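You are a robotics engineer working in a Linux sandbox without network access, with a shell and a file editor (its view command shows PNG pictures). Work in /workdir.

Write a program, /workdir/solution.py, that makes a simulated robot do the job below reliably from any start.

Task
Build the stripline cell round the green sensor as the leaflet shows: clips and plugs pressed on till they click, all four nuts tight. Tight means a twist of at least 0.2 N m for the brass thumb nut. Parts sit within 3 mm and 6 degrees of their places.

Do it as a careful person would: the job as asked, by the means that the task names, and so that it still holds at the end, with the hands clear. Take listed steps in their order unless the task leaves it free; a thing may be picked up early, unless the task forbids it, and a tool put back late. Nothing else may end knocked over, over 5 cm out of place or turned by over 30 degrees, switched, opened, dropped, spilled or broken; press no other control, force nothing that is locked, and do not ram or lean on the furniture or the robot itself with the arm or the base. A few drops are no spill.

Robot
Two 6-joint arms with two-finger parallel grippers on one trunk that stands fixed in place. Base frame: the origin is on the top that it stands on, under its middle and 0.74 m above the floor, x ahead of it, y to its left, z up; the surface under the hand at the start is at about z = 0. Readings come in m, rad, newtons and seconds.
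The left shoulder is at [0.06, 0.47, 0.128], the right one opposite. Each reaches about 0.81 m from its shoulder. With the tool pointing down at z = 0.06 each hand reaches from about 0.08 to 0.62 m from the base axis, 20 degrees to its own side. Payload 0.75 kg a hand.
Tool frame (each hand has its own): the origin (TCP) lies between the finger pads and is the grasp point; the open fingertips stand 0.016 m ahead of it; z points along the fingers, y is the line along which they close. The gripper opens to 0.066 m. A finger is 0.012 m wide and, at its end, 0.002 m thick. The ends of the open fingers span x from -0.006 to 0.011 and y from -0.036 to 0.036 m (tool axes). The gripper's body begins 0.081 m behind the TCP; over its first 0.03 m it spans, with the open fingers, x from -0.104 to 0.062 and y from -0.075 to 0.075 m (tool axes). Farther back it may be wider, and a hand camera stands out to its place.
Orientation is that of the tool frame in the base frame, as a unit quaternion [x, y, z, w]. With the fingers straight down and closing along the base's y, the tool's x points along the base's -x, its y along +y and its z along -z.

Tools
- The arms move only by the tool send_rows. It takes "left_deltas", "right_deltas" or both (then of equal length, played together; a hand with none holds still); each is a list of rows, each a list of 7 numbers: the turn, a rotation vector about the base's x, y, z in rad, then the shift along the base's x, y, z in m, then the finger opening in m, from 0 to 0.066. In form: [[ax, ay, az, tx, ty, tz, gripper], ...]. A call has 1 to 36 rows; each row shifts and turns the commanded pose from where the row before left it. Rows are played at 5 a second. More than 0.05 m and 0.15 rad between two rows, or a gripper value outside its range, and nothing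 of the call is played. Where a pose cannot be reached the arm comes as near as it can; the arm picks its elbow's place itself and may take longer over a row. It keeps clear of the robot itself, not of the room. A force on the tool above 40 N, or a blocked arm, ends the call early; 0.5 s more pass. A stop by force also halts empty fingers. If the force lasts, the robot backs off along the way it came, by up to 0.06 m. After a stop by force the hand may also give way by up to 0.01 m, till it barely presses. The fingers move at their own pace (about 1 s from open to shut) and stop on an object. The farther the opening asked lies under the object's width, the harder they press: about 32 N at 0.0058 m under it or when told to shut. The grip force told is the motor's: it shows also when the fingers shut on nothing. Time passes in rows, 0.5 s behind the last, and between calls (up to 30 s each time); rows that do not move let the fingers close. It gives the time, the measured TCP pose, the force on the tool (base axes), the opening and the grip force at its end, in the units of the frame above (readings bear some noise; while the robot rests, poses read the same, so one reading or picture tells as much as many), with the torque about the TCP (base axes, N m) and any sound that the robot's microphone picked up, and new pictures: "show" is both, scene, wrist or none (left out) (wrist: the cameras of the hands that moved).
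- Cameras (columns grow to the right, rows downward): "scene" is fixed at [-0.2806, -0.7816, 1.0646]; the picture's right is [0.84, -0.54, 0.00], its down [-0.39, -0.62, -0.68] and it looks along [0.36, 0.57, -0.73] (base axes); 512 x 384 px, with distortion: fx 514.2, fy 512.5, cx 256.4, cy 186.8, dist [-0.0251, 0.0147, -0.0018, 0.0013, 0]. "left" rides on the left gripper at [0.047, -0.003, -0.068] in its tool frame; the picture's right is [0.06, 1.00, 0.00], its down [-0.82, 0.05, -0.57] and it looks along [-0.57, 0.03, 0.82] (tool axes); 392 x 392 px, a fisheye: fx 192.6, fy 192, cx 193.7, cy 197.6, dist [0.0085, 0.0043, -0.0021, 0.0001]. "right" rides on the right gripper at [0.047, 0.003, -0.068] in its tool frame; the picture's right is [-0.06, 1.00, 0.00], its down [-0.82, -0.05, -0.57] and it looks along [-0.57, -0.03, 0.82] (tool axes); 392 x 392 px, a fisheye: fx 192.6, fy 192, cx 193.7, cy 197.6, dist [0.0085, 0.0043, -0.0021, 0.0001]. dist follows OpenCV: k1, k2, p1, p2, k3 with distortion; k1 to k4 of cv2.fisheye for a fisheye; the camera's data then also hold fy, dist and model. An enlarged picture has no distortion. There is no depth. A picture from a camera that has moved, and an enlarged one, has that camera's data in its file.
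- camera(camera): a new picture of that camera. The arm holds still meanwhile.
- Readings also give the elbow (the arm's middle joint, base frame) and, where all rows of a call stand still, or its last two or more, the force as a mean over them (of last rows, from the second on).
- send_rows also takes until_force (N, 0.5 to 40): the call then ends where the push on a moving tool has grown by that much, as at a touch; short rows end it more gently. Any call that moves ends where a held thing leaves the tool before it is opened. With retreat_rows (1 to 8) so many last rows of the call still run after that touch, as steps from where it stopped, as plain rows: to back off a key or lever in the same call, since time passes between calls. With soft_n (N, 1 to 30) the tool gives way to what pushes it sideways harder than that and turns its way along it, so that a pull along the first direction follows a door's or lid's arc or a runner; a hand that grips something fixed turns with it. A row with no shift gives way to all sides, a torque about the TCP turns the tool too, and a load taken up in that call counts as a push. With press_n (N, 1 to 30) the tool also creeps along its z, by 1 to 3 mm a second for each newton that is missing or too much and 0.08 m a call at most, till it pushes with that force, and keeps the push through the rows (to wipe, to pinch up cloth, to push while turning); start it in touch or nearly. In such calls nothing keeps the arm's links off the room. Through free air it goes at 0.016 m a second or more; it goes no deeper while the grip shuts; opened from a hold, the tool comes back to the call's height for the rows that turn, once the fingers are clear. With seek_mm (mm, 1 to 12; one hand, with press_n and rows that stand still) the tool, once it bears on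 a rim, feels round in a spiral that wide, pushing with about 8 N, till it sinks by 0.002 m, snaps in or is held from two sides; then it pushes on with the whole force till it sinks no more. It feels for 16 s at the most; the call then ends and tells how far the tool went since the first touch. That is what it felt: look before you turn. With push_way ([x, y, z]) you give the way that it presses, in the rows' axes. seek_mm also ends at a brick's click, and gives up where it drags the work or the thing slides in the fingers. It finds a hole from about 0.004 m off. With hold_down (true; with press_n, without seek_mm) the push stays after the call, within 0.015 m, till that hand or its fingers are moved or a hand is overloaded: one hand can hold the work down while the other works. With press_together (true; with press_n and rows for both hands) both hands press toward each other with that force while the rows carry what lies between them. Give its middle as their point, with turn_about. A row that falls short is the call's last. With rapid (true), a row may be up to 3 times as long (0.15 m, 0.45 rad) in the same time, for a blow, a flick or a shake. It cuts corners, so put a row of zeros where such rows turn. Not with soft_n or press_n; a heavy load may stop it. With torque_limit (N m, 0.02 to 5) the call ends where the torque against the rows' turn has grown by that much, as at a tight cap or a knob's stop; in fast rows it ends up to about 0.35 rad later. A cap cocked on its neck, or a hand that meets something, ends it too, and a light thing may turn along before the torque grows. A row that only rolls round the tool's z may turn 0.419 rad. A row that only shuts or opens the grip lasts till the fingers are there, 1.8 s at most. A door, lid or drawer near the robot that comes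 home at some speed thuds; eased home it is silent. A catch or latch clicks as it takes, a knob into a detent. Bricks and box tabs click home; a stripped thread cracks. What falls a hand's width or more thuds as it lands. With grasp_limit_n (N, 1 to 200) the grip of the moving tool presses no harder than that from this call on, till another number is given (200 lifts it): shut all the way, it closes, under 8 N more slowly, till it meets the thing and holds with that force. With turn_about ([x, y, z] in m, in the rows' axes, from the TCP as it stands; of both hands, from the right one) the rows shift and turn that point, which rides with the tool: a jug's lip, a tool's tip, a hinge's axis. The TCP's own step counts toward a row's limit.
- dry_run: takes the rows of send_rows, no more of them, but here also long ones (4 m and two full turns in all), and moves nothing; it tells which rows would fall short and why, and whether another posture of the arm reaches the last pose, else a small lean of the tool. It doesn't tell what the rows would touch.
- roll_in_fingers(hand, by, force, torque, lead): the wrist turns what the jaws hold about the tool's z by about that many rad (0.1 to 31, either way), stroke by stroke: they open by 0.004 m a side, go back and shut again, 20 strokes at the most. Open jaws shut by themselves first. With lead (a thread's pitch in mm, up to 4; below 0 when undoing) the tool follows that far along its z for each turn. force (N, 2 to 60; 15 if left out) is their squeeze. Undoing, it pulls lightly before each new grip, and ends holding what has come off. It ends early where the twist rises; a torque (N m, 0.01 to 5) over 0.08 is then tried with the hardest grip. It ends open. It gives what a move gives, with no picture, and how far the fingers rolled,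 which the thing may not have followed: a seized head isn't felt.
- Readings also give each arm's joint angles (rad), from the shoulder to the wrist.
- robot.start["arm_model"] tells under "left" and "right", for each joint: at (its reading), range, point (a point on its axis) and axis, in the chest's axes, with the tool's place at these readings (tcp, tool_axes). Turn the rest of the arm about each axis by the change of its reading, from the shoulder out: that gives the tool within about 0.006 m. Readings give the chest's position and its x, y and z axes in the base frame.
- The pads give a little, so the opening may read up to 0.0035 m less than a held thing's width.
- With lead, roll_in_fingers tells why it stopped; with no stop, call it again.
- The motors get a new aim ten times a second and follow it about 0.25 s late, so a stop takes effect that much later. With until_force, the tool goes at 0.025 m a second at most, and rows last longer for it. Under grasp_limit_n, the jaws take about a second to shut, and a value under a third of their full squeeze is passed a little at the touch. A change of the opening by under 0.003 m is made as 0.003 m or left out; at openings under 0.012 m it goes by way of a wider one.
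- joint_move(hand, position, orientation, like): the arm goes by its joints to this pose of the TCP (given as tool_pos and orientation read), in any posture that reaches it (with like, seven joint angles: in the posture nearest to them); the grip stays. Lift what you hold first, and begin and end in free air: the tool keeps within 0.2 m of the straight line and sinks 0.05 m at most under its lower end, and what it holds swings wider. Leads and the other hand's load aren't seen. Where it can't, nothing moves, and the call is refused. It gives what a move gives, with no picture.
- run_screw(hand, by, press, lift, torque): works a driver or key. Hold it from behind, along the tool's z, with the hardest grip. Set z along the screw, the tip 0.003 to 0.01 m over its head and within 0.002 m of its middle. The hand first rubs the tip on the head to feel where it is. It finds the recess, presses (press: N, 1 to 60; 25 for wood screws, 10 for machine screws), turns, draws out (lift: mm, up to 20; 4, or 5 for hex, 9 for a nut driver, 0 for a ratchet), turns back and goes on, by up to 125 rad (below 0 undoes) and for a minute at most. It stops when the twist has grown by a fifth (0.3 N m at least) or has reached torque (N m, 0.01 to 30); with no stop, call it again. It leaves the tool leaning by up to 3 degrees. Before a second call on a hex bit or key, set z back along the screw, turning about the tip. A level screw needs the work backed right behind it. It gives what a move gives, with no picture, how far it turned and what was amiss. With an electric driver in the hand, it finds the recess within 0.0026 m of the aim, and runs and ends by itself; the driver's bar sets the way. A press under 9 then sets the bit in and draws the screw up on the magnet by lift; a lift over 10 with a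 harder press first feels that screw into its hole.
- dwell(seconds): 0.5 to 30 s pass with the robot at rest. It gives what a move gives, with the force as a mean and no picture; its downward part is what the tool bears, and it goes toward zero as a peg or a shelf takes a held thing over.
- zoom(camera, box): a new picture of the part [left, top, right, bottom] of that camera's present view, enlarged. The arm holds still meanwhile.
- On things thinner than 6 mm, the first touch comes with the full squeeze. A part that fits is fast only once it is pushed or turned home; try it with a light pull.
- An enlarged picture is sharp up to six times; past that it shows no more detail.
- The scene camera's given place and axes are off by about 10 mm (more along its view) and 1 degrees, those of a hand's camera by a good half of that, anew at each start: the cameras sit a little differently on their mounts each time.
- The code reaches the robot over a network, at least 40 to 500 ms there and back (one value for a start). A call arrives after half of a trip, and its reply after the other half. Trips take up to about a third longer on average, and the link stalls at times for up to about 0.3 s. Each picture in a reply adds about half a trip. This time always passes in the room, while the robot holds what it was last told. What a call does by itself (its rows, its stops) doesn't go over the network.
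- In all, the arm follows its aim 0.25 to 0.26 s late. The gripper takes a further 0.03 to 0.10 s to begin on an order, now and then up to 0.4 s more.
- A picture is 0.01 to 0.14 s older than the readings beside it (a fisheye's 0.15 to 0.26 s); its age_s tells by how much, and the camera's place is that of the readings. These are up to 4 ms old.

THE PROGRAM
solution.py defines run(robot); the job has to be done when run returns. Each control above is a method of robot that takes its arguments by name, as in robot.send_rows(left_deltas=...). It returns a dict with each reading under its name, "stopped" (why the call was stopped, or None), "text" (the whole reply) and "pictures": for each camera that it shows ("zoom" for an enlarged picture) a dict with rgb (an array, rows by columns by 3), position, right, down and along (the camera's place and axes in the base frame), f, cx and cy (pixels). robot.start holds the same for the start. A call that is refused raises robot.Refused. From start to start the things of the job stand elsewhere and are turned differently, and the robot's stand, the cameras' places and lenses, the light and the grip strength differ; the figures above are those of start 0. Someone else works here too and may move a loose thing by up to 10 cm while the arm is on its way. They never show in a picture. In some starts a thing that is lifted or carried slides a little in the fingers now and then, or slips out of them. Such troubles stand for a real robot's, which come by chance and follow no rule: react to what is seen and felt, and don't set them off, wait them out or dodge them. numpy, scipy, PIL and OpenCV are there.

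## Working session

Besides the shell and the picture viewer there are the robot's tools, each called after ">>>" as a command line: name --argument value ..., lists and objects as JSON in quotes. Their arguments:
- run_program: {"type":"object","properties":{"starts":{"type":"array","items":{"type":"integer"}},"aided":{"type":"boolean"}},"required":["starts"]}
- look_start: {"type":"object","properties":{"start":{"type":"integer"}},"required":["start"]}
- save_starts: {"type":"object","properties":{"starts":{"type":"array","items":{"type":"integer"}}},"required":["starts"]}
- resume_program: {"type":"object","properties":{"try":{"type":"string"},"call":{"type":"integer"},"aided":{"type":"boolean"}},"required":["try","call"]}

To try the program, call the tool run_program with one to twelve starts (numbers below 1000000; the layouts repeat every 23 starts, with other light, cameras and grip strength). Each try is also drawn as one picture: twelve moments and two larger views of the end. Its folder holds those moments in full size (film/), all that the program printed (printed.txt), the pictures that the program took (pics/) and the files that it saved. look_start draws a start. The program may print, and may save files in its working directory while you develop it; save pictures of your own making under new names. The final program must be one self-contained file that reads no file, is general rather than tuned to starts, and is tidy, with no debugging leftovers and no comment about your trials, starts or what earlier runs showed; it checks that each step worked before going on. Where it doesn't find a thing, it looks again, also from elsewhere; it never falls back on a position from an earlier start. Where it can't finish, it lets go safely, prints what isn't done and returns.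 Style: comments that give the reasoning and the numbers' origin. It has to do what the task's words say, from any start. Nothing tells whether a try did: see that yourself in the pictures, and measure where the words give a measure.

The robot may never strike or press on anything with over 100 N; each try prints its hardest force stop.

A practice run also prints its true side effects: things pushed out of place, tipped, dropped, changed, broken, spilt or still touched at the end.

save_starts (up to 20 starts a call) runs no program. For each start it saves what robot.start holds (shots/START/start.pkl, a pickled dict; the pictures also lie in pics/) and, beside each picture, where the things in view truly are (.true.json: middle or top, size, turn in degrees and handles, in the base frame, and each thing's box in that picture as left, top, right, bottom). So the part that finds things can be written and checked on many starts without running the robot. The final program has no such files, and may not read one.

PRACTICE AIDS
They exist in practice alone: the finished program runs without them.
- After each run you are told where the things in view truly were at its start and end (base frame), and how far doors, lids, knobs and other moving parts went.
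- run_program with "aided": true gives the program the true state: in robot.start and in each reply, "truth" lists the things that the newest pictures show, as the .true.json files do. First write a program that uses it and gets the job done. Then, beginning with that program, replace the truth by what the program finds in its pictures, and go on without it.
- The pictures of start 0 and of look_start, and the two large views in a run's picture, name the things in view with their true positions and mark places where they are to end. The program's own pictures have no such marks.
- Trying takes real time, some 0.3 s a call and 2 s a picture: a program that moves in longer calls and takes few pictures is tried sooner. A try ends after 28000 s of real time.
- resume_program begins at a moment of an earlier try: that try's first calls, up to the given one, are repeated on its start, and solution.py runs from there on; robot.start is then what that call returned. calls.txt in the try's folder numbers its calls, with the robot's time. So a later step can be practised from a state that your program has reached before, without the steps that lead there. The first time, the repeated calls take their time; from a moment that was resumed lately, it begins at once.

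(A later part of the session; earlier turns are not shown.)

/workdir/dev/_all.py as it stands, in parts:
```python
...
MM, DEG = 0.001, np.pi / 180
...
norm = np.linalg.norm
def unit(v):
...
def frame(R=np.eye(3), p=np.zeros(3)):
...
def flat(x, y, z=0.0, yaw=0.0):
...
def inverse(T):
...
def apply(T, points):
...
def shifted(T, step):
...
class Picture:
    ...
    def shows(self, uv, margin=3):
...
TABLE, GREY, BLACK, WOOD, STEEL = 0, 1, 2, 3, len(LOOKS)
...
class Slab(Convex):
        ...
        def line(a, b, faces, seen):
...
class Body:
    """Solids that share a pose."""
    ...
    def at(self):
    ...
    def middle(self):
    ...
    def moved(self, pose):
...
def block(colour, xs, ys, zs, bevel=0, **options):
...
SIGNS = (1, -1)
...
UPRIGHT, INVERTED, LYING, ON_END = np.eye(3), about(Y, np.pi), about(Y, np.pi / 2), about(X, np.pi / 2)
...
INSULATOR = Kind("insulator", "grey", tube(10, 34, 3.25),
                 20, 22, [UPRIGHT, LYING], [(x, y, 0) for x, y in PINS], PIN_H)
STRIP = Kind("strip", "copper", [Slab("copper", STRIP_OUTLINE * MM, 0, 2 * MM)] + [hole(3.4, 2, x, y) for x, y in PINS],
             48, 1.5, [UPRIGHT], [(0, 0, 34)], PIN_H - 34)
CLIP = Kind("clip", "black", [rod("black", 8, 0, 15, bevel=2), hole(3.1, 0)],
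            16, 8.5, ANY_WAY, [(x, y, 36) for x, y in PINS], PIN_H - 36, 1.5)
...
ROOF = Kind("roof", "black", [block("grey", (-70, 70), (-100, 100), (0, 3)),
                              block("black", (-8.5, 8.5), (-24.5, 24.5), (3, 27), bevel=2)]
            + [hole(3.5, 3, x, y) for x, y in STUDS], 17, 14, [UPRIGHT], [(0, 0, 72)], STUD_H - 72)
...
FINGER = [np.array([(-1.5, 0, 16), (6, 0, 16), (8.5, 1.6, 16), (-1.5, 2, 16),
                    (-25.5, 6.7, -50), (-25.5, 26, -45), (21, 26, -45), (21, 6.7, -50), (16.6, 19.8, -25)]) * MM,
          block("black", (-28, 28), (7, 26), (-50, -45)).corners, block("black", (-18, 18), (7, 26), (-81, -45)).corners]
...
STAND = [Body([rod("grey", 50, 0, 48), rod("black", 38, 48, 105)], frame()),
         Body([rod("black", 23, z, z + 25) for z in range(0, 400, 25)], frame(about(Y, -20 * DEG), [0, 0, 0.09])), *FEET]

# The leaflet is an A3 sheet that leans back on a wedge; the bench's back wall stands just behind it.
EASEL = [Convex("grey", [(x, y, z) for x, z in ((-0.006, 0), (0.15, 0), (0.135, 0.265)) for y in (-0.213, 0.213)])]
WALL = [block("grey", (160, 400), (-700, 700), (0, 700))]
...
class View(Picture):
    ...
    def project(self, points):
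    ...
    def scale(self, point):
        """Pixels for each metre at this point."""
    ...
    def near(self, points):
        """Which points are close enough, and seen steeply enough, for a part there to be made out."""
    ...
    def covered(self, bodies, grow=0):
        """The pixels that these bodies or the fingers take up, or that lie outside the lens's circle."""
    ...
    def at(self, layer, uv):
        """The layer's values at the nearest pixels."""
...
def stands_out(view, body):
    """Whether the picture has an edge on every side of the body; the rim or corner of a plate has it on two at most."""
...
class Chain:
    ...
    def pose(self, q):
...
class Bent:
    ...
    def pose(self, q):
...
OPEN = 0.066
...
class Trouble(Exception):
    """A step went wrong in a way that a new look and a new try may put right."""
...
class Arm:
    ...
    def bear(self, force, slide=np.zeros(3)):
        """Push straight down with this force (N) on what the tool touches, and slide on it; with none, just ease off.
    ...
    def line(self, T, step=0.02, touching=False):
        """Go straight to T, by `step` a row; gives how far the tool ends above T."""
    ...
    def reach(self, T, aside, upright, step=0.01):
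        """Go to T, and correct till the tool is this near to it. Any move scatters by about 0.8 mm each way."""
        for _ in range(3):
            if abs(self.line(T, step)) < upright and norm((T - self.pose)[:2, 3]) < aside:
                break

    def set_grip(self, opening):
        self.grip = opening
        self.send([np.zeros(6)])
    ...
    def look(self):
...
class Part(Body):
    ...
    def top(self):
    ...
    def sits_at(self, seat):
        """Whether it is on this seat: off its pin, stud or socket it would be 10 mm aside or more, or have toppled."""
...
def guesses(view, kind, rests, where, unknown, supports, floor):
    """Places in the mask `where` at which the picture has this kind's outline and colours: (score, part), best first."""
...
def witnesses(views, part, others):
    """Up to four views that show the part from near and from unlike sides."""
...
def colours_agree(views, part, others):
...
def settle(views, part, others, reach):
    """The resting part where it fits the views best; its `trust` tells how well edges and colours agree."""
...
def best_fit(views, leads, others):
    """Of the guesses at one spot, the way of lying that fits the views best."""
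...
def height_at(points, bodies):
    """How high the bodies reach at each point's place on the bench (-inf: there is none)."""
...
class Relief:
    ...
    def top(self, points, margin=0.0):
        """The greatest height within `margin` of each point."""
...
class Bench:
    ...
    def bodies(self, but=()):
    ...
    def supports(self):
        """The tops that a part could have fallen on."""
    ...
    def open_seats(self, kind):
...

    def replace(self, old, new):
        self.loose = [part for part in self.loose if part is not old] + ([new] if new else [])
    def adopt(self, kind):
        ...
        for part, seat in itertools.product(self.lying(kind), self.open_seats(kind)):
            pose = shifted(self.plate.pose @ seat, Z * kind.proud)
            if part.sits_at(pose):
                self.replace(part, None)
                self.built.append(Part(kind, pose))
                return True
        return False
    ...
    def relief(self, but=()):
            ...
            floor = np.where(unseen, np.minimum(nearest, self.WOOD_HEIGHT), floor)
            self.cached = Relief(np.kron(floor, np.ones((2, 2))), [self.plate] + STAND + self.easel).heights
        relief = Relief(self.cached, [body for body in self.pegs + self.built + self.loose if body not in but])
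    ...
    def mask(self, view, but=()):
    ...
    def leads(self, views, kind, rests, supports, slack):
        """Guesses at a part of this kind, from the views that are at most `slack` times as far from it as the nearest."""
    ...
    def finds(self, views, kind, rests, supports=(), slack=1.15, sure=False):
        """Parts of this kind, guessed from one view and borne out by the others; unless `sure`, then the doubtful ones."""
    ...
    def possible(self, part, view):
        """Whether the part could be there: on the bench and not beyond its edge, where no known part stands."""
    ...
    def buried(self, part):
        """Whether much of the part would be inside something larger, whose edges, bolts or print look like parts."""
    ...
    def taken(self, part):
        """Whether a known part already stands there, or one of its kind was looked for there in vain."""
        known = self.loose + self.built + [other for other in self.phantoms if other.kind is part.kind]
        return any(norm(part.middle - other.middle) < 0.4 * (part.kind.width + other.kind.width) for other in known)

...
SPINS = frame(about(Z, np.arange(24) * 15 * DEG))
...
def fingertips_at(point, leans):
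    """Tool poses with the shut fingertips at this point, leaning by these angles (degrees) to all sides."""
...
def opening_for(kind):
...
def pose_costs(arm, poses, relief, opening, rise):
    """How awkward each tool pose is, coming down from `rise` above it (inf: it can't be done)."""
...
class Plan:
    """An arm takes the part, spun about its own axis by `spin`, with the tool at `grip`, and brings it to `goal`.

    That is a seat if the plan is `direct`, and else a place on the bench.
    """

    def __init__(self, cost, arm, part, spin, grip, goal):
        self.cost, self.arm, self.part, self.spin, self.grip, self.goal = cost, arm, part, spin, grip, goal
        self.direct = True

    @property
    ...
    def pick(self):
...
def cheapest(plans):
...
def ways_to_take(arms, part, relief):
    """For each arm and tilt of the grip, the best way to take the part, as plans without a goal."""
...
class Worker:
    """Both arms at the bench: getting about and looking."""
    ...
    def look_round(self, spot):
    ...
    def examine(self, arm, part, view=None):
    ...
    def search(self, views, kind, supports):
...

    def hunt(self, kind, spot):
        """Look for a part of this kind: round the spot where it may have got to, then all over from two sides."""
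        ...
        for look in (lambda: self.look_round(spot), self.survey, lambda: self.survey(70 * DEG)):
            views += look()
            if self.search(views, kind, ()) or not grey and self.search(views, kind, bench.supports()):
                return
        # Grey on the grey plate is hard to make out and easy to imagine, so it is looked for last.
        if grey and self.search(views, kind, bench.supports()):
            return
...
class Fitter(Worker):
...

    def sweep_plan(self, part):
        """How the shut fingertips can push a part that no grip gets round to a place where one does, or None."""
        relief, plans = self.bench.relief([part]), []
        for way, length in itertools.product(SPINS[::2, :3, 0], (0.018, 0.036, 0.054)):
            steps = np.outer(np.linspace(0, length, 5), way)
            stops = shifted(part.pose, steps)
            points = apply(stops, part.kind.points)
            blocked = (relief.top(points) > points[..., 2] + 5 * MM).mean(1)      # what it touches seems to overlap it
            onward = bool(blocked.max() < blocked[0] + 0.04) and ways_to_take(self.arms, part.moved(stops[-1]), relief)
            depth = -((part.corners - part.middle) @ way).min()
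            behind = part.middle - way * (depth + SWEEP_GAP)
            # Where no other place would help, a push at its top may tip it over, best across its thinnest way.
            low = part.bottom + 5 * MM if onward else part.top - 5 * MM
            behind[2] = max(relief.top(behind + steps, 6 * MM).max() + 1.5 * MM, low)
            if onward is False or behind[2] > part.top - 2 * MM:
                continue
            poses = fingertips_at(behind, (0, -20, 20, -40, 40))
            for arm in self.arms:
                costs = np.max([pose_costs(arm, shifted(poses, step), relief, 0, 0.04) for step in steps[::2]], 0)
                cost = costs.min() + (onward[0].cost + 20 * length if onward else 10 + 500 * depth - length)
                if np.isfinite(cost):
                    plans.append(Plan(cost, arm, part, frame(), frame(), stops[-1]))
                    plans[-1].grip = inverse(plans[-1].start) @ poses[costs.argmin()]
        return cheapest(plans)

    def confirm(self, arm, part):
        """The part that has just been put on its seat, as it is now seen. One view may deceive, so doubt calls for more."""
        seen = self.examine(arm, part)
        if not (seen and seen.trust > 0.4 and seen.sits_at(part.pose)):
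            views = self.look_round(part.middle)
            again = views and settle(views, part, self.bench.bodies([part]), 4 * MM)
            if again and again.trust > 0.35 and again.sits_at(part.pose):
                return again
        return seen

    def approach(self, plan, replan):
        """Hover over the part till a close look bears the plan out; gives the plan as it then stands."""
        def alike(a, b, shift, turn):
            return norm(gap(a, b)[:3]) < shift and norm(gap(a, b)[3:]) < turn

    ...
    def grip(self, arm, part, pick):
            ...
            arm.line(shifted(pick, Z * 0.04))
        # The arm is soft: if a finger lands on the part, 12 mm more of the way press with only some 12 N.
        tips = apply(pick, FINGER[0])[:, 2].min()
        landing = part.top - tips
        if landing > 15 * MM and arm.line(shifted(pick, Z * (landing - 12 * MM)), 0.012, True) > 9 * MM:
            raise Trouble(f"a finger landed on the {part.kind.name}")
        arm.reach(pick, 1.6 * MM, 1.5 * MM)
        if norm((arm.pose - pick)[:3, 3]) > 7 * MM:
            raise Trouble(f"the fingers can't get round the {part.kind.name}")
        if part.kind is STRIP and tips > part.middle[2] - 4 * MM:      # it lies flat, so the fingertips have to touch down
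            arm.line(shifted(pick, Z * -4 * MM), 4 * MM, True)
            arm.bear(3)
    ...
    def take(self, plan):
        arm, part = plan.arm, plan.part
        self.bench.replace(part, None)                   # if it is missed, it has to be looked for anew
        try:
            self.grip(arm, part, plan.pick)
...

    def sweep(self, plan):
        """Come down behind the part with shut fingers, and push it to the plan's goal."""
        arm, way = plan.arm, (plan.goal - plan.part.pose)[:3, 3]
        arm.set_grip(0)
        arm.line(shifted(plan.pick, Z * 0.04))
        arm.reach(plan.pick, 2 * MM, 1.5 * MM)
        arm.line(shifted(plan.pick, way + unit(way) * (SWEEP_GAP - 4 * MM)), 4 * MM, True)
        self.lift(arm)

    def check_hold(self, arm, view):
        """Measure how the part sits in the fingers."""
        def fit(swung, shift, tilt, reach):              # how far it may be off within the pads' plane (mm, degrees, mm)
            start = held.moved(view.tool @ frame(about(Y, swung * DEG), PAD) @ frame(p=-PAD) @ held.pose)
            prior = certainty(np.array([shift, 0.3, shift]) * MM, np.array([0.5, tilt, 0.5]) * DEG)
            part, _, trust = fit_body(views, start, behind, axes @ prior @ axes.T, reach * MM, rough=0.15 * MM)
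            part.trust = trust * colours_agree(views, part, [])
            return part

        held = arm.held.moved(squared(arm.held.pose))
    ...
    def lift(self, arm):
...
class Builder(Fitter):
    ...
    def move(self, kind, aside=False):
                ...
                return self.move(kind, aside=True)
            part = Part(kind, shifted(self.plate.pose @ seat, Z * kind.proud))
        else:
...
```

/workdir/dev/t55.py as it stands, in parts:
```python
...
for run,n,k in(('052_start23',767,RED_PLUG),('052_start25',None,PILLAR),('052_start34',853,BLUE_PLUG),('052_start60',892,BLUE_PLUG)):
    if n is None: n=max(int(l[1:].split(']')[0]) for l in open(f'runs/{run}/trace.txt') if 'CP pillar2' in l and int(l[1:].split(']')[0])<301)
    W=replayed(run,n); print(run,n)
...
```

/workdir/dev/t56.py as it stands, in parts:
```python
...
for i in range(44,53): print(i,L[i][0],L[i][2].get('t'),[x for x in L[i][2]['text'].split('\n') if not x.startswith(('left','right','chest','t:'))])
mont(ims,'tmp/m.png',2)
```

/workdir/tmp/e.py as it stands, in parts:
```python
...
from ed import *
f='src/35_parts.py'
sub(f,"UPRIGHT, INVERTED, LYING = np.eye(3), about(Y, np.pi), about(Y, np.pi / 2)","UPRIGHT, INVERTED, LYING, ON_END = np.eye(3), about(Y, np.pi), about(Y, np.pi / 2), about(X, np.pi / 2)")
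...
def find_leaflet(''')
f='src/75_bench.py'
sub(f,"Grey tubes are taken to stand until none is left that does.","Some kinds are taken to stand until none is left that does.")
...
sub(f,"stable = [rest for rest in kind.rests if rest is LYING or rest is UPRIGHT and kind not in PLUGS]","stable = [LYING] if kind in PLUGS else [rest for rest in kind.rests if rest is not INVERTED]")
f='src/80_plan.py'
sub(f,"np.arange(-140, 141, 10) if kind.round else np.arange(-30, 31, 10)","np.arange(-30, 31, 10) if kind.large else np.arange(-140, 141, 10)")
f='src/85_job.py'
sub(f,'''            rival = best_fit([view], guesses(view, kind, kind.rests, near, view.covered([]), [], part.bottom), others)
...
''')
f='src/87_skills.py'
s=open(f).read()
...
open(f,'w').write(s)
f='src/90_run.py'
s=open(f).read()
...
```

```bash
cd /workdir && grep -n "DROP" runs/053_*/trace.txt | cut -c10-100; awk '/DROP clip/{f=1} f' runs/053_start79/trace.txt | cut -c1-190 | awk '{k=$0; sub(/^\[[0-9]+\]/,"",k); gsub(/[0-9]+/,"",k); if(k!=p) print; p=k}' | head -50
```

```text
start69/trace.txt:43:[138] DROP roof [0.403, -0.153, 0.153]
start69/trace.txt:50:[149] DROP strip [0.185, -0.019, 0.092]
start71/trace.txt:17:[77] DROP insulator [0.431, 0.214, 0.125]
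start73/trace.txt:43:[131] DROP strip [0.299, 0.003, 0.147]
start75/trace.txt:5:[51] DROP sensor [0.287, -0.018, 0.049]
start75/trace.txt:44:[133] DROP roof [0.532, 0.298, 0.098]
start75/trace.txt:58:[181] DROP strip [0.37, 0.112, 0.176]
start75/trace.txt:107:[281] DROP pillar [0.337, 0.117, 0.135]
start75/trace.txt:179:[480] DROP roof [0.487, 0.194, 0.11]
start77/trace.txt:5:[53] DROP sensor [0.319, -0.124, 0.175]
start77/trace.txt:64:[179] DROP strip [0.339, 0.121, 0.186]
start79/trace.txt:38:[123] DROP roof [0.539, -0.423, 0.03]
start79/trace.txt:44:[136] DROP strip [0.46, 0.153, 0.114]
start79/trace.txt:79:[205] DROP clip [0.193, 0.033, 0.143]
start81/trace.txt:5:[50] DROP sensor [0.286, -0.018, 0.071]
start81/trace.txt:52:[158] DROP strip [0.291, 0.176, 0.182]
start85/trace.txt:54:[155] DROP roof [0.38, -0.365, 0.089]
start85/trace.txt:61:[166] DROP strip [0.272, 0.075, 0.19]
start85/trace.txt:160:[365] DROP roof [0.386, -0.328, 0.089]
start87/trace.txt:32:[98] DROP insulator [0.282, 0.089, 0.141]
start87/trace.txt:133:[324] DROP strip [0.338, 0.091, 0.153]
[205] DROP clip [0.193, 0.033, 0.143]
[206]     heard: thud
[207]   plate [0. 0. 0.] [0.76 0.76 0.76] trim [0. 0. 0. 0. 0. 0.] None
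Trouble: dropped
[207] TROUBLE above
[208] CP clip1 428 806
[219]   seen clip r NONE
[223]   seen clip l NONE
Trouble: no clip is to be seen
[269] TROUBLE above
[270] CP clip1 597 1229
[281]   seen clip l NONE
[285]   seen clip r NONE
[309]   seen clip l NONE
[316]   seen clip r NONE
[319]   seen clip r [  9.9 -19.2   0.7   1.   -5.2] 0.51 L 29.72
[319] hunt clip [([0.546, -0.408, 0.038], 'L', 0.51)]
[321] resync command follow r [ 3. -2. -4.  0.  1. -0.] moved [-0.  0. -0.  0.  0. -0.]
[323]   seen clip r NONE
Trouble: the clip is no longer where it was
[323] TROUBLE above
[325] CP clip1 729 1394
[335]   seen clip r NONE
[338]   seen clip r [ 0.1  2.2 16.2 -2.6 -4.1] 0.59 L 39.53
[338] hunt clip [([0.528, -0.436, 0.048], 'L', 0.59)]
[341]   seen clip r [-0.   1.5 -7.8 -3.8 -7.9] 0.57 L 31.88
[341] take clip r to [ 0.4  -0.11] 2.54 0 0 [0.528, -0.435, 0.041]
Trouble: the fingers did not get the clip
[344] TROUBLE above
[346] CP clip1 778 1452
[356]   seen clip r NONE
[372] resync command follow r [ 2.  3. -4. -0. -0. -0.] moved [-1. -0. -1. -0.  0.  0.]
[382] resync command follow l [-4.  3.  4. -0.  0. -0.] moved [-0.  0. -0.  0.  0.  0.]
[389]   seen clip r [ 3.3 -6.3 -0.1  0.2  0. ] 0.59 L 4.36
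[410] hunt clip [([0.161, 0.508, 0.005], 'U', 0.48)]
Trouble: the clip lay where it couldn't be taken
[410] TROUBLE above
[411] CP clip1 946 1710
[422]   seen clip l NONE
[451]   seen clip r [ 4.1 -1.8 12.6 -4.1 -6.8] 0.59 L 39.11
[451] hunt clip [([0.527, -0.436, 0.048], 'L', 0.59)]
[454]   seen clip r [ 14.9  -0.9 -10.8   8.2  -1.7] 0.54 L 28.27
[457]   seen clip r [-1.5  3.   0.6  2.  -1.2] 0.42 L 28.32
[457] take clip r direct 2.39 40 50 [0.531, -0.436, 0.037]
Trouble: the fingers did not get the clip
[459] TROUBLE above
[461] CP clip1 1066 1816
[471]   seen clip r NONE
[511] resync command follow r [ 0. -6.  1.  0. -0. -0.] moved [-0. -0.  0. -0. -0.  0.]
[520] hunt clip [([0.16, 0.509, 0.005], 'U', 0.47)]
```

```bash
cd /workdir && awk '/^\[520\] hunt/{f=1} f' runs/053_start79/trace.txt | cut -c1-250 | awk '{k=$0; sub(/^\[[0-9]+\]/,"",k); gsub(/[0-9]+/,"",k); if(k!=p) print; p=k}' | head -24; grep "stopped" runs/053_start71/trace.txt | cut -c1-220; python - <<'E'
import sys; sys.path.insert(0,'/workdir/dev')
from lib import *
np.set_printoptions(precision=2,suppress=True,linewidth=200)
for run in ('053_start79','053_start71'):
    L=load(run); n=0
    for i,(nm,k,r) in enumerate(L):
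        if r.get('stopped') and 'left the tool' not in r['stopped']:
            s='left' if 'left_deltas' in k else 'right'; n+=1
            if n<5 or n%20==0: print(run,i,s,np.array(r[s+'_tool_pos']),np.array(r[s+'_joint angles']),np.array(r[s+'_wrist_force']),'prev',np.array([x for x in L[:i] if s+'_tool_pos' in x[2]][-1][2][s+'_tool_pos']))
E
```

```text
[520] hunt clip [([0.16, 0.509, 0.005], 'U', 0.47)]
Trouble: the clip lay where it couldn't be taken
[520] TROUBLE above
[521] CP clip1 1218 2061
[525]     the left forearm leant on something, up to 26 N | stopped in row 11 (left hand): the arm was blocked (forearm on something outside); the commanded pose is now the measured one
[526]     the left forearm leant on something, up to 5 N | stopped in row 9 (left hand): the force on the tool passed its limit at 51 N (the readings are from after the stop); the commanded pose is now the measured one
[527]     stopped in row 3 (left hand): the force on the tool passed its limit at 49 N (the readings are from after the stop); the commanded pose is now the measured one
[561]   seen clip l NONE
[561] hunt clip [([0.162, 0.426, 0.007], 'L', 0.37)]
Trouble: the clip lay where it couldn't be taken
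[561] TROUBLE above
[563] CP clip1 1325 2177
[569] resync command follow l [ 2.  4. 10.  0. -1.  1.] moved [-0. -0. -1. -0.  0. -0.]
[571]     the left forearm leant on something, up to 37 N | stopped in row 10 (left hand): the arm was blocked; the commanded pose is now the measured one
[574]     the left forearm leant on something, up to 22 N | stopped in row 3 (left hand): the arm was blocked (forearm on something outside); the commanded pose is now the measured one
[575]     stopped in row 5 (left hand): the force on the tool passed its limit at 42 N (the readings are from after the stop); the commanded pose is now the measured one
[624] resync command follow r [ 5. -1.  3.  0. -0.  0.] moved [-1. -1.  2. -0.  0. -0.]
[631]   seen clip l NONE
Trouble: no clip is to be seen
[631] TROUBLE above
[633] CP clip1 1484 2344
[639] resync command follow l [ 2.  3. 12. -1. -0.  0.] moved [-0. -0. -1. -0.  0. -0.]
[641]     the left forearm leant on something, up to 28 N | stopped in row 10 (left hand): the arm was blocked; the commanded pose is now the measured one
[644]     the left forearm leant on something, up to 25 N | stopped in row 3 (left hand): the arm was blocked (forearm on something outside); the commanded pose is now the measured one
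[112]     stopped in row 7 (left hand): the arm was blocked; the commanded pose is now the measured one
[211]     stopped in row 7 (left hand): the arm was blocked; the commanded pose is now the measured one
[445]     stopped in row 12 (left hand): the force on the tool passed its limit at 42 N (the readings are from after the stop); the commanded pose is now the measured one
[491]     stopped in row 5 (left hand): the force on the tool passed its limit at 40 N (the readings are from after the stop); the commanded pose is now the measured one
[572]     stopped in row 7 (left hand): the arm was blocked; the commanded pose is now the measured one
[823]     stopped in row 7 (left hand): the force on the tool passed its limit at 40 N (the readings are from after the stop); the commanded pose is now the measured one
053_start79 525 left [0.21 0.58 0.22] [-0.63 -0.56  0.    2.11  0.    1.63  0.33] [-1.8 -1.  -0.9] prev [0.16 0.51 0.18]
053_start79 526 left [0.2  0.58 0.21] [-0.63 -0.53  0.    2.13 -0.03  1.66 -0.26] [-2.2 -0.2 -0.3] prev [0.21 0.58 0.22]
053_start79 527 left [0.2  0.57 0.21] [-0.58 -0.54  0.    2.13 -0.04  1.66 -0.14] [-2.6 -3.2 -3.1] prev [0.2  0.58 0.21]
053_start79 528 left [0.2  0.57 0.21] [-0.54 -0.54  0.    2.14 -0.05  1.66 -0.04] [-2.3 -3.3 -1.9] prev [0.2  0.57 0.21]
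053_start79 578 left [0.2  0.59 0.2 ] [-0.71 -0.48  0.    2.11  0.01  1.63 -0.32] [1.6 0.5 0.7] prev [0.21 0.59 0.2 ]
053_start79 598 left [0.3  0.52 0.17] [-0.16 -0.34  0.    2.12 -0.07  1.41  1.42] [1.9 0.  0.9] prev [0.3  0.52 0.17]
053_start79 653 left [0.27 0.63 0.2 ] [-0.62 -0.28  0.    1.97 -0.03  1.5  -0.16] [-0.1 -1.2 -0.1] prev [0.27 0.63 0.2 ]
053_start79 673 left [0.25 0.64 0.21] [-0.57 -0.25  0.    1.92 -0.19  1.66  0.02] [-8.4  0.9 -0.7] prev [0.25 0.64 0.21]
053_start71 112 left [0.35 0.52 0.23] [-0.22 -0.25  0.    1.84  0.08  1.51 -0.07] [-6.  -0.7 -4. ] prev [0.38 0.44 0.24]
053_start71 211 left [0.34 0.52 0.23] [-0.23 -0.27  0.    1.85  0.08  1.51 -0.08] [-5.8 -1.7 -3.7] prev [0.38 0.44 0.24]
053_start71 445 left [0.42 0.56 0.22] [-0.27  0.    0.    1.61  0.07  1.5   1.08] [-4.  -1.1 -2.3] prev [0.49 0.29 0.2 ]
053_start71 491 left [0.36 0.52 0.23] [-0.21 -0.19  0.    1.77  0.06  1.55  0.03] [-5.9 -0.8 -2.1] prev [0.38 0.44 0.24]
```

```bash
cd /workdir && cat > dev/t58.py <<'E'
import sys; sys.path.insert(0,'dev')
from lib import *
ims=[]
for run,n0,n1,spot in (('053_start71',80,150,[.463,.11,.024]),('053_start77',182,233,[.348,.107,.035]),('053_start73',134,161,[.316,-.014,.024]),('053_start81',161,186,[.3,.176,.02])):
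    n=[int(l[1:].split(']')[0]) for l in open(f'runs/{run}/trace.txt') if ' CP ' in l]; n=min(x for x in n if x>=n0)
    W=replayed(run,n); V=[v for v in rviews(run,W,n1) if v.i>n and v.call=='camera']; spot=np.array(spot)
    V=sorted([v for v in V if v.shows(v.project(spot),40)],key=lambda v:-v.scale(spot))[:3]
    for v in V:
        u=v.project(spot).astype(int); h=int(min(0.11*v.scale(spot),150)); im=cv2.copyMakeBorder(v.rgb,200,200,200,200,0)[u[1]+200-h:u[1]+200+h,u[0]+200-h:u[0]+200+h]
        ims.append(label(cv2.resize(im,(300,300),interpolation=cv2.INTER_CUBIC),f'{run[-2:]} {v.i}'))
mont(ims,'tmp/m.png',3)
E
python dev/t58.py
```

```text
(no output)
```

View /workdir/tmp/m.png

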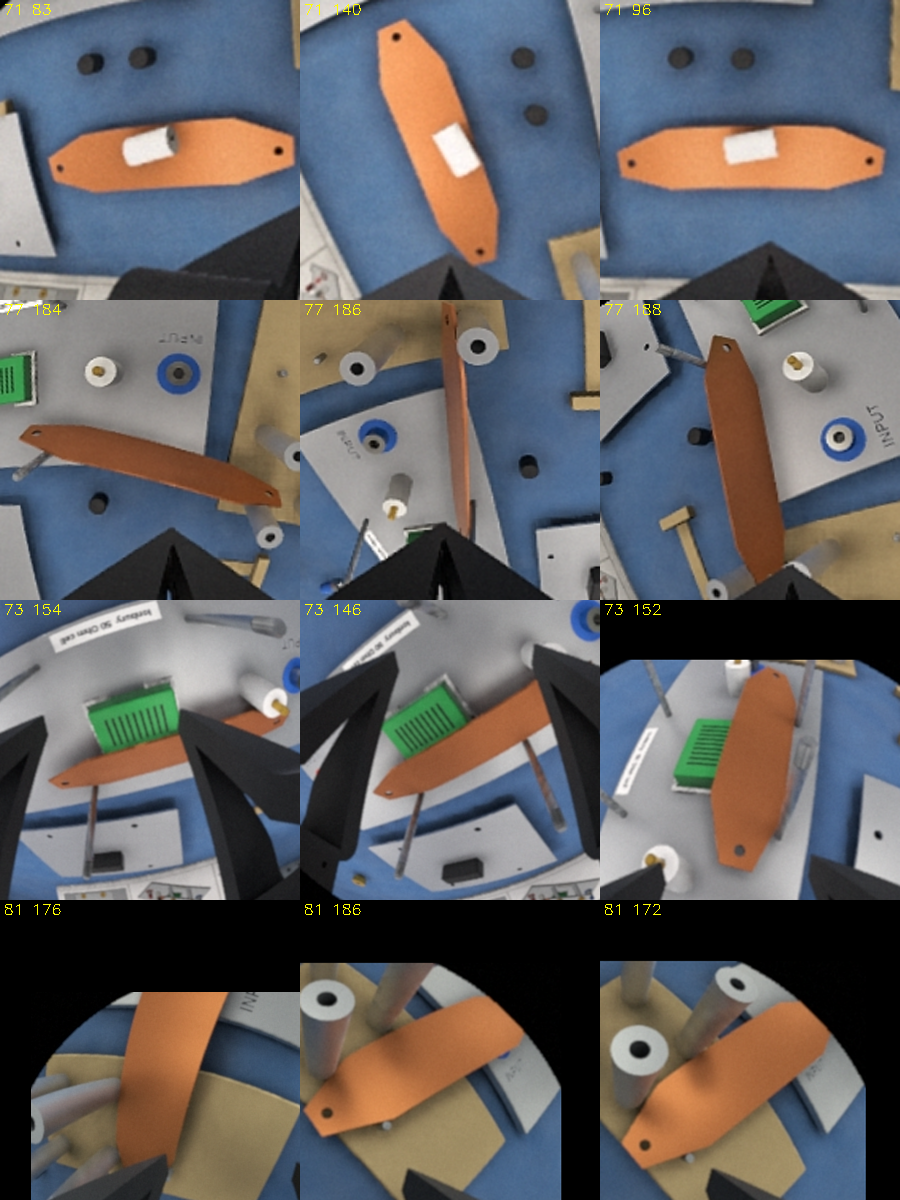

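```bash
cd /workdir && cat > dev/t59.py <<'E'
import sys; sys.path.insert(0,'dev')
from lib import *
run='053_start71'; n=[int(l[1:].split(']')[0]) for l in open(f'runs/{run}/trace.txt') if ' CP ' in l]; n=min(x for x in n if x>=80)
W=replayed(run,n); B=W.bench; spot=np.array([.463,.11,.024])
V=[v for v in rviews(run,W,150) if v.i>n and v.call=='camera']
for sup in ((),B.supports()):
    L=B.leads(V,INSULATOR,INSULATOR.rests,sup,2); near=[(i,l) for i,l in enumerate(L) if norm(l[1].middle-spot)<0.02]
    print(len(L),[(i,round(s,2),p.middle.round(3).tolist()) for i,(s,p) in near[:3]])
    if near:
        g=near[0][1][1]; o=B.bodies(); sh=witnesses(V,g,o); print(len(sh),B.possible(g,sh[0]),B.taken(g),B.buried(g),colours_agree(sh,g,o))
        p=best_fit(sh,[l for _,l in near],o); print(p.trust,p.middle,B.possible(p,sh[0]),stands_out(sh[0],p))
        v=sh[0]; ring = v.project(apply(flat(*p.middle[:2]), SPINS[:, :3, 0] * (p.radius + 0.02))); print(v.at(v.odds,ring)[:,[TABLE,WOOD]].sum(1).round(1), v.at(B.mask(v),ring))
print([(p.middle.round(3).tolist(),round(p.trust,2)) for p in itertools.islice(B.finds(V,INSULATOR,INSULATOR.rests,B.supports(),2),8)])
E
python dev/t59.py; awk '/DROP/{f=1} f' runs/053_start71/trace.txt | cut -c1-120 | head -32
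```

```text
1781 []
8120 [(0, np.float32(0.99), [0.459, 0.109, 0.024]), (1, np.float32(0.98), [0.458, 0.11, 0.024]), (2, np.float32(0.98), [0.456, 0.11, 0.024])]
4 False True False 0.9691251117942045
0.7550736227408169 [0.4595 0.1094 0.0246] False True
[0.  0.  0.  0.  0.  0.  0.  0.  0.9 1.  1.  1.  1.  1.  1.  1.  1.  0.1 0.  0.  0.  0.  0.  0. ] [ True  True  True  True  True  True  True  True False False False False False False False False False False  True  True  True  True  True  True]
[([0.295, -0.161, 0.029], np.float64(0.4)), ([0.215, -0.033, 0.019], np.float64(0.35)), ([0.222, -0.125, 0.014], np.float64(0.34)), ([0.34, 0.012, 0.016], np.float64(0.32))]
[77] DROP insulator [0.431, 0.214, 0.125]
[78]     heard: thud
[79]   plate [0. 0. 0.] [0.78 0.78 0.78] trim [0. 0. 0. 0. 0. 0.] None
Trouble: dropped
[79] TROUBLE above
[81] CP insulator0 182 549
[98] resync command follow l [ 3. -0. -4.  0.  0.  0.] moved [-1.  0. -0.  0.  0. -0.]
[112]     stopped in row 7 (left hand): the arm was blocked; the commanded pose is now the measured one
[115]   seen insulator l NONE
[118] resync command follow r [7. 7. 2. 0. 0. 0.] moved [ 0. -0. -0. -0. -0. -0.]
[120]   seen insulator r NONE
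[133] resync command follow l [ 5.  5.  8.  1. -1. -1.] moved [ 0. -0. -0. -0. -0.  0.]
[146]   seen insulator r NONE
[149]   seen insulator r NONE
[152]   seen insulator r NONE
[152] hunt insulator [([0.151, 0.168, 0.017], 'U', 0.69)]
[156]   seen insulator l [ 0.6  1.1  2.   1.4 -0.3] 0.76 U 1.66
[156] take insulator l direct 0.32 0 0 [0.152, 0.169, 0.019]
[163]   held [-0.6  0.2  0.1 -0. ] [0.71, 0.71, 0.71, 0.71] w 18.1
[164]   plate [0.1 0.6 0.1] [0.77 0.77 0.77] trim [-0.5 -0.6 -0.9 -0.2  0.  -0. ] 0.76
[166]     at [ 0.6 -0.7 46. ] [-0.2  0.5  8.9]
[167]     bear 7 [-0.7  0.4 -8.6] [-0.2  0.3 37.4] [-3.2  3.8  0.8]
[168]     at [ 0.3 -0.5 26.4] [ 5.1 -7.5 -0.9]
[169]     at [ 0.3 -0.3 13. ] [-0.4  1.4  3.3]
[170]     at [-0.  -0.3  0.6] [-0.6  0.6 12.9]
[175]   seen insulator l [-0.1  1.   1.5 -0.   0. ] 0.51 U 13.48
[206]   seen insulator r NONE
[209]   seen insulator r NONE
[211]     stopped in row 7 (left hand): the arm was blocked; the commanded pose is now the measured one
[214]   seen insulator l NONE
[238] resync command follow l [ 4.  1. 11.  0. -0. -1.] moved [ 0. -0.  0.  0.  0.  0.]
[240]   seen insulator l [-8.1 11.5 -0.7 -0.1  2.6] 0.37 L 4.6
```

```bash
cd /workdir && awk '/DROP strip/{f=1} f' runs/053_start81/trace.txt | cut -c1-140 | head -16; echo; awk '/DROP strip/{f=1} f' runs/053_start69/trace.txt | cut -c1-140 | head -8; for r in 75 79 85 87; do echo $r; awk '/DROP strip/{f=1} /CP clip0/{f=0} f' runs/053_start$r/trace.txt | grep -E "DROP|hunt|take|held|Trouble" | cut -c1-120; done; awk '/DROP insul/{f=1} /CP strip/{f=0} f' runs/053_start87/trace.txt | grep -E "DROP|hunt|take|sweep|Trouble" | cut -c1-130
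```

```text
[158] DROP strip [0.291, 0.176, 0.182]
[159]     heard: thud
[160]   plate [0. 0. 0.] [0.75 0.75 0.75] trim [0. 0. 0. 0. 0. 0.] None
Trouble: dropped
[160] TROUBLE above
[161] CP strip0 299 697
[170]   seen strip l [-0.7 -1.5 -0.1  2.2 -6.8] 0.73 U 12.55
[170] hunt strip [([0.292, 0.182, 0.02], 'U', 0.73)]
[172]   seen strip l [2.1 1.2 2.7 1.9 4.7] 0.71 U 18.11
[174]   seen strip l [-0.6  0.3 -2.2 -4.1  4.3] 0.6 U 7.78
[176]   seen strip l [ 0.5  1.8 -3.5  0.  -4.8] 0.71 U 5.39
[182]     stopped in row 8 (left hand): the force on the tool passed its limit at 40 N (the readings are from after the stop); the commanded
Trouble: the left arm stopped: stopped in row 8 (left hand): the force on the tool passed its limit at 40 N (the readings are from after the
[182] TROUBLE above
[184] CP strip0 358 763
[186]   seen strip l NONE

[149] DROP strip [0.185, -0.019, 0.092]
[151]   plate [0. 0. 0.] [0.75 0.75 0.75] trim [0. 0. 0. 0. 0. 0.] None
Trouble: dropped
[151] TROUBLE above
[153] CP strip0 336 713
[156] resync command follow r [ 2. -6.  4.  0.  0.  0.] moved [-0.  0.  0.  0. -0.  0.]
Trouble: no strip is to be seen
[204] TROUBLE above
75
[181] DROP strip [0.37, 0.112, 0.176]
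Trouble: dropped
[192] hunt strip [([0.37, 0.118, 0.013], 'U', 0.75)]
[194] take strip l direct 0.32 8 0 [0.371, 0.119, 0.013]
[202]   held [ 2.   0.4 -0.1 -0. ] [0.77, 0.77, 0.77, 0.77] w 47.6
[222]   held [ 0.7 -0.  -0.1  0.1] [0.77, 0.76, 0.76, 0.77] w 47.2
79
[136] DROP strip [0.46, 0.153, 0.114]
Trouble: dropped
[149] hunt strip [([0.459, 0.153, 0.015], 'U', 0.76)]
[151] take strip l direct 0.32 1 0 [0.459, 0.153, 0.015]
[157]   held [-0.5  0.2  1.3 -1.3] [0.77, 0.77, 0.77, 0.77] w 47.3
85
[166] DROP strip [0.272, 0.075, 0.19]
Trouble: dropped
[179] hunt strip [([0.424, 0.052, 0.012], 'U', 0.76)]
[181] take strip l direct 1.2 5 0 [0.426, 0.054, 0.01]
[187]   held [ 0.2  0.2  1.6 -0.8] [0.77, 0.77, 0.77, 0.77] w 47.3
87
[324] DROP strip [0.338, 0.091, 0.153]
Trouble: dropped
[335] hunt strip [([0.338, 0.093, 0.004], 'U', 0.77)]
[337] take strip l direct 0.77 1 0 [0.34, 0.093, 0.003]
[347]   held [-0.3  0.1  0.5 -0.2] [0.77, 0.77, 0.77, 0.77] w 47.4
[98] DROP insulator [0.282, 0.089, 0.141]
Trouble: dropped
[111] hunt insulator [([0.078, 0.352, 0.022], 'U', 0.71), ([0.254, 0.207, 0.028], 'U', 0.74)]
[114] take insulator l direct 3.34 40 40 [0.077, 0.353, 0.019]
[216] take insulator l direct 0.31 0 0 [0.322, 0.041, 0.02]
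[255] sweep insulator l [0.254, 0.207, 0.027] [ 0. 18.] 3.53 40 [-1.  -0.2 -5.2]
Trouble: the insulator lay where it couldn't be taken
[267] hunt insulator [([0.257, 0.226, 0.027], 'U', 0.77)]
Trouble: the insulator is no longer where it was
[285] hunt insulator [([0.257, 0.226, 0.028], 'U', 0.78)]
[297] take insulator l direct 3.7 20 20 [0.257, 0.226, 0.027]
```

```bash
cd /workdir && cat > /tmp/e3.py <<'E'
import sys; sys.path.insert(0,'dev')
from ed import *
f='src/87_skills.py'
cut(f,"    def sweep_plan(self","    def approach(self",'''    def sweep_plan(self, part):
        """How the shut fingertips can move a part that no grip gets round to a place where one does, or None.

        They push it from behind. Where they have no room there, they drag it by its top. That is also done where no
        other place would help, as it may then tip over: best across its thinnest way, and onto its proper face.
        """
        relief, plans = self.bench.relief([part]), []
        for way, length in itertools.product(SPINS[::2, :3, 0], (0.018, 0.036, 0.054)):
            steps = np.outer(np.linspace(0, length, 5), way)
            stops = shifted(part.pose, steps)
            points = apply(stops, part.kind.points)
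            blocked = (relief.top(points) > points[..., 2] + 5 * MM).mean(1)      # what it touches seems to overlap it
            if blocked.max() > blocked[0] + 0.04:
                continue
            onward = ways_to_take(self.arms, part.moved(stops[-1]), relief)
            depth = -((part.corners - part.middle) @ way).min()
            spot = part.middle - way * (depth + SWEEP_GAP)
            spot[2] = max(relief.top(spot + steps, 6 * MM).max() + 1.5 * MM, part.bottom + 5 * MM)
            drag = not onward or spot[2] > part.top - 2 * MM
            if drag:
                spot = np.r_[part.middle[:2], height_at(part.middle[None], [part]) + 4 * MM]
            outlook = onward[0].cost + 20 * length if onward else 10 + 500 * depth + way @ part.pose[:3, 2] - length
            poses = fingertips_at(spot, (0, -20, 20, -40, 40))
            for arm in self.arms:
                costs = np.max([pose_costs(arm, shifted(poses, step), relief, 0, 0.04) for step in steps[::2]], 0)
                if np.isfinite(costs.min()):
                    plan = Plan(costs.min() + outlook + 3 * drag, arm, part, frame(), frame(), stops[-1])
                    plan.grip, plan.drag = inverse(plan.start) @ poses[costs.argmin()], drag
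                    plans.append(plan)
        return cheapest(plans)

    def confirm(self, arm, part):
        """The part that has just been put on its seat, as it is now seen. One view may deceive, so doubt calls for more."""
        seen = self.examine(arm, part)
        if seen and seen.trust > 0.4 and seen.sits_at(part.pose):
            return seen
        return self.bench.borne_out(self.look_round(part.middle), part, 0.35) or seen

''')
cut(f,"        # The arm is soft: if a finger lands","        if norm((arm.pose - pick)[:3, 3]) > 7",'''        tips = apply(pick, FINGER[0])[:, 2].min()
        landing = part.top - tips                        # how far above the pick a finger could land on the part
        arm.reach(shifted(pick, Z * (landing + 5 * MM)), 2 * MM, 3 * MM)
        # The arm is soft: if a finger does land, 12 mm more of the way press with only some 12 N.
        depth = min(landing, 12 * MM)
        if arm.line(shifted(pick, Z * (landing - depth)), 0.01, True) > 3 * MM + 0.45 * depth:
            raise Trouble(f"a finger landed on the {part.kind.name}")
        arm.reach(pick, 1.6 * MM, 1.5 * MM)
''')
sub(f,'''        self.bench.replace(part, None)                   # if it is missed, it has to be looked for anew
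''','''        relief, least = self.bench.relief([part]), opening_for(part.kind)
        arm.grip = min((min(least + 8 * MM, OPEN), least),      # wider, if that costs no room
                       key=lambda opening: pose_costs(arm, plan.pick[None], relief, opening, 0.04)[0])
        self.bench.replace(part, None)                   # if it is missed, it has to be looked for anew
''')
cut(f,"    def sweep(self, plan):","    def check_hold(",'''    def sweep(self, plan):
        """Come down behind the part, or on it, with shut fingers, and move it to the plan's goal."""
        arm, way = plan.arm, (plan.goal - plan.part.pose)[:3, 3]
        arm.set_grip(0)
        arm.line(shifted(plan.pick, Z * 0.04))
        arm.reach(plan.pick, 2 * MM, 1.5 * MM)
        if plan.drag:
            arm.line(shifted(plan.pick, Z * -6 * MM), 4 * MM, True)
            arm.bear(3, way)
        else:
            for step in np.linspace(0, way + unit(way) * (SWEEP_GAP - 4 * MM), 7)[1:]:
                arm.line(shifted(plan.pick, step), 4 * MM, True)
                if -arm.force @ unit(way) > 12:          # more than friction reads as: it would push other things along
                    break
        arm.bear(0)
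        self.lift(arm)

''')
sub('src/80_plan.py','''    That is a seat if the plan is `direct`, and else a place on the bench.
''','''    That is a seat if the plan is `direct`, and else a place on the bench. A part that is swept, not carried,
    is pushed from behind, or with `drag` drawn along by its top.
''')
sub('src/80_plan.py',"        self.direct = True\n","        self.direct, self.drag = True, False\n")
sub('src/60_arm.py','''        for _ in range(3):
            if abs(self.line(T, step)) < upright and norm((T - self.pose)[:2, 3]) < aside:
                break
''','''        for _ in range(3):
            miss = (T - self.pose)[:3, 3]
            if abs(miss[2]) < upright and norm(miss[:2]) < aside:
                break
            self.line(T, step)
''')
f='src/75_bench.py'
sub(f,"[self.plate] + STAND + self.easel).heights","[self.plate] + STAND + BENCH_ENDS + self.easel).heights")
sub(f,'''        known = self.loose + self.built + [other for other in self.phantoms if other.kind is part.kind]
''','''        known = [other for other in self.loose + self.built if other.kind.large == part.kind.large]
        known += [other for other in self.phantoms if other.kind is part.kind]
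''')
sub(f,'''    def replace(self, old, new):''','''    def seated(self, kind, seat):
        """A part of this kind as it comes to rest on a seat (in the plate's frame), not yet pressed or screwed."""
        return Part(kind, shifted(self.plate.pose @ seat, Z * kind.proud))

    def borne_out(self, views, part, trust):
        """The part as these views show it, if they show it in that place with this much trust."""
        seen = views and settle(views, part, self.bodies([part]), 4 * MM)
        return seen if seen and seen.trust > trust and seen.sits_at(part.pose) else None

    def replace(self, old, new):''')
sub(f,'''            pose = shifted(self.plate.pose @ seat, Z * kind.proud)
            if part.sits_at(pose):
                self.replace(part, None)
                self.built.append(Part(kind, pose))
''','''            if part.sits_at(self.seated(kind, seat).pose):
                self.replace(part, None)
                self.built.append(self.seated(kind, seat))
''')
sub('src/90_run.py',"part = Part(kind, shifted(self.plate.pose @ seat, Z * kind.proud))","part = self.bench.seated(kind, seat)")
sub('src/35_parts.py','''
# The leaflet is an A3''','''# The bench ends 0.57 m to each side, and shelves and cabinets stand right against it.
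BENCH_ENDS = [Body([block("grey", (-300, 900), (s * 565, s * 700), (0, 700))], frame()) for s in SIGNS]

# The leaflet is an A3''')
f='src/85_job.py'
sub(f,'''            views += look()
            if self.search(views, kind, ()) or not grey and self.search(views, kind, bench.supports()):
''','''            views += look()
            if self.search(views, kind, ()):
                return
            if not grey and (self.fell_home(views, kind) or self.search(views, kind, bench.supports())):
''')
sub(f,'''    def hunt(self, kind, spot):''','''    def fell_home(self, views, kind):
        """Whether these views show a part of this kind on an open seat; it may have slipped just above it."""
        for seat in self.bench.open_seats(kind):
            part = self.bench.seated(kind, seat)
            seen = self.bench.borne_out(witnesses(views, part, self.bench.bodies()), part, 0.55)
            if seen:
                self.bench.loose.append(seen)
                return True
        return False

    def hunt(self, kind, spot):''')
E
python /tmp/e3.py; grep -n "^GREY\|GREY, \|^TABLE" src/20_cam.py src/30_solids.py src/38_view.py | head -3; grep -n "class Body" -A42 src/30_solids.py | grep -n "def moved" -A8
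cat > dev/t60.py <<'E'
import sys; sys.path.insert(0,'dev')
from lib import *
import _all
# stands_out for clips: true picks and phantoms; fell_home on true and false cases
oe=Worker.examine
def ex(W,a,p,v=None):
    r=oe(W,a,p,v)
    if r and v is not None: print('   ',W.robot.i,r.kind.name,r.middle.round(3),round(r.trust,2),stands_out(v,r))
    return r
Worker.examine=ex
for run,n,k,n1 in(('053_start69',153,STRIP,160),('053_start73',134,STRIP,143),('053_start75',182,STRIP,190),('053_start79',208,CLIP,260),('053_start75',481,ROOF,490)):
    n=min(x for x in [int(l[1:].split(']')[0]) for l in open(f'runs/{run}/trace.txt') if ' CP ' in l] if x>=n)
    W=replayed(run,n); V=[v for v in rviews(run,W,n1) if v.i>n and v.call=='camera'][:3]; B=W.bench
    for seat in B.open_seats(k):
        p=B.seated(k,seat); sh=witnesses(V,p,B.bodies()); s=sh and settle(sh,p,B.bodies(),4*MM); print(run,k.name,len(sh),s and (round(s.trust,2),s.sits_at(p.pose)))
run='053_start79'; W=replayed(run,270); V={v.i:v for v in rviews(run,W,452)}
for i,mid in((318,[0.546,-0.408,0.038]),(337,[0.528,-0.436,0.048]),(450,[0.527,-0.436,0.048])):
    v=V[i]; B=W.bench; near=norm(v.grid-v.project(np.array(mid)),axis=-1)<12
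    r=best_fit([v],guesses(v,CLIP,CLIP.rests,near,v.covered([]),[],mid[2]-0.008),B.bodies()); print(i,r and (r.middle.round(3),round(r.trust,2),stands_out(v,r)))
E
python dev/t60.py
```

```text
src/30_solids.py:14:TABLE, GREY, BLACK, WOOD, STEEL = 0, 1, 2, 3, len(LOOKS)
src/38_view.py:31:        return np.dstack([fit, fit[..., [GREY, BLACK, WOOD]].sum(-1)])      # what steel may mirror
22:155-    def moved(self, pose):
23-156-        twin = copy.copy(self)
24-157-        twin.pose = pose
25-158-        return twin
26-159-
27-160-    def edges(self, eye, step):
28-161-        """Edge samples in the outer frame: points, tangents, outward directions, and the sharp edges' points."""
29-162-        own = apply(inverse(self.pose), eye)
30-163-        rows = np.vstack([row for solid in self.solids for row in solid.edges(own, step)])
053_start69 strip 1 (np.float64(0.79), np.True_)
053_start73 strip 1 (np.float64(0.03), np.True_)
053_start75 strip 0 []
053_start79 clip 1 (np.float64(0.0), np.True_)Traceback (most recent call last):
  File "/workdir/dev/t60.py", line 12, in <module>
    n=min(x for x in [int(l[1:].split(']')[0]) for l in open(f'runs/{run}/trace.txt') if ' CP ' in l] if x>=n)
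ValueError: min() iterable argument is empty
```

```bash
cd /workdir && sed -i "s/,('053_start75',481,ROOF,490))/)/" dev/t60.py && cat >> dev/t60.py <<'E'
# true clips from ordinary picks
for run in ('052_start23','052_start24','052_start25','052_start26','052_start27','052_start28'):
    L=load(run)
    for name in('clip0','clip1'):
        W=replayed(run,name,L); out=[]
        def ex(W,a,p,v=None):
            v=a.look(); r=oe(W,a,p,v); out.append(r and (r.rest is UPRIGHT,round(float(r.trust),2),bool(stands_out(v,r)))); raise StopReplay()
        Worker.examine=ex
        try: W.fit(CLIP)
        except StopReplay as e: print(run,out,e)
E
python dev/t60.py 2>&1 | tail -16
```

```text
053_start79 clip 1 (np.float64(0.0), np.True_)
318 (array([ 0.545, -0.408,  0.038]), np.float64(0.59), np.True_)
337 (array([ 0.527, -0.436,  0.048]), np.float64(0.63), np.True_)
450 (array([ 0.527, -0.436,  0.048]), np.float64(0.62), np.True_)
052_start23 [(True, 0.69, True)] 
052_start23 [(True, 0.73, True)] 
052_start24 [(True, 0.63, True)] 
052_start24 [(True, 0.64, True)] 
052_start25 [(True, 0.64, True)] 
052_start25 [(True, 0.77, True)] 
052_start26 [(True, 0.67, True)] 
052_start26 [(True, 0.74, True)] 
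052_start27 [(True, 0.58, True)] 
052_start27 [(True, 0.74, True)] 
052_start28 [(True, 0.67, True)] 
052_start28 [(True, 0.63, True)] 
```

```bash
cd /workdir && cat dev/res.py dev/_res.py 2>/dev/null | head -30; echo "del STEPS[3:]" > dev/short.py; echo "del STEPS[1:]" > dev/short1.py; python dev/res.py 053_start83 52 short1
```

```text
# python dev/res.py RUN CPNAME [extra dev files]: builds a solution.py that goes on from that checkpoint; prints the call to resume at
import sys,os,re,subprocess
run,name=sys.argv[1:3]
call=name if name.isdigit() else [re.match(r'\[(\d+)\]',l)[1] for l in open(f'/workdir/runs/{run}/trace.txt') if f'] CP {name} ' in l][-1]
open('/workdir/dev/_res.py','w').write(f'''
def run(robot):
    R=Rec(robot)
    try:
        W=restore(R,'/workdir/runs/{run}/{"at" if name.isdigit() else "cp"}_{name}.pkl')
        del STEPS[:len(W.done)]; W.done=[]; type(W).take_stock=lambda s:None
        try: W.build(); print('The cell is built.')
        except W.troubles: print('Not done')
        W.clear_off()
    finally: save_log()
''')
subprocess.run(['python','dev/mk.py','spies',*sys.argv[3:],'_res']); print(run,call)

def run(robot):
    R=Rec(robot)
    try:
        W=restore(R,'/workdir/runs/045_start7/cp_blue0.pkl')
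        del STEPS[:len(W.done)]; W.done=[]; type(W).take_stock=lambda s:None
        try: W.build(); print('The cell is built.')
        except W.troubles: print('Not done')
        W.clear_off()
    finally: save_log()
2618 lines
053_start83 52
```

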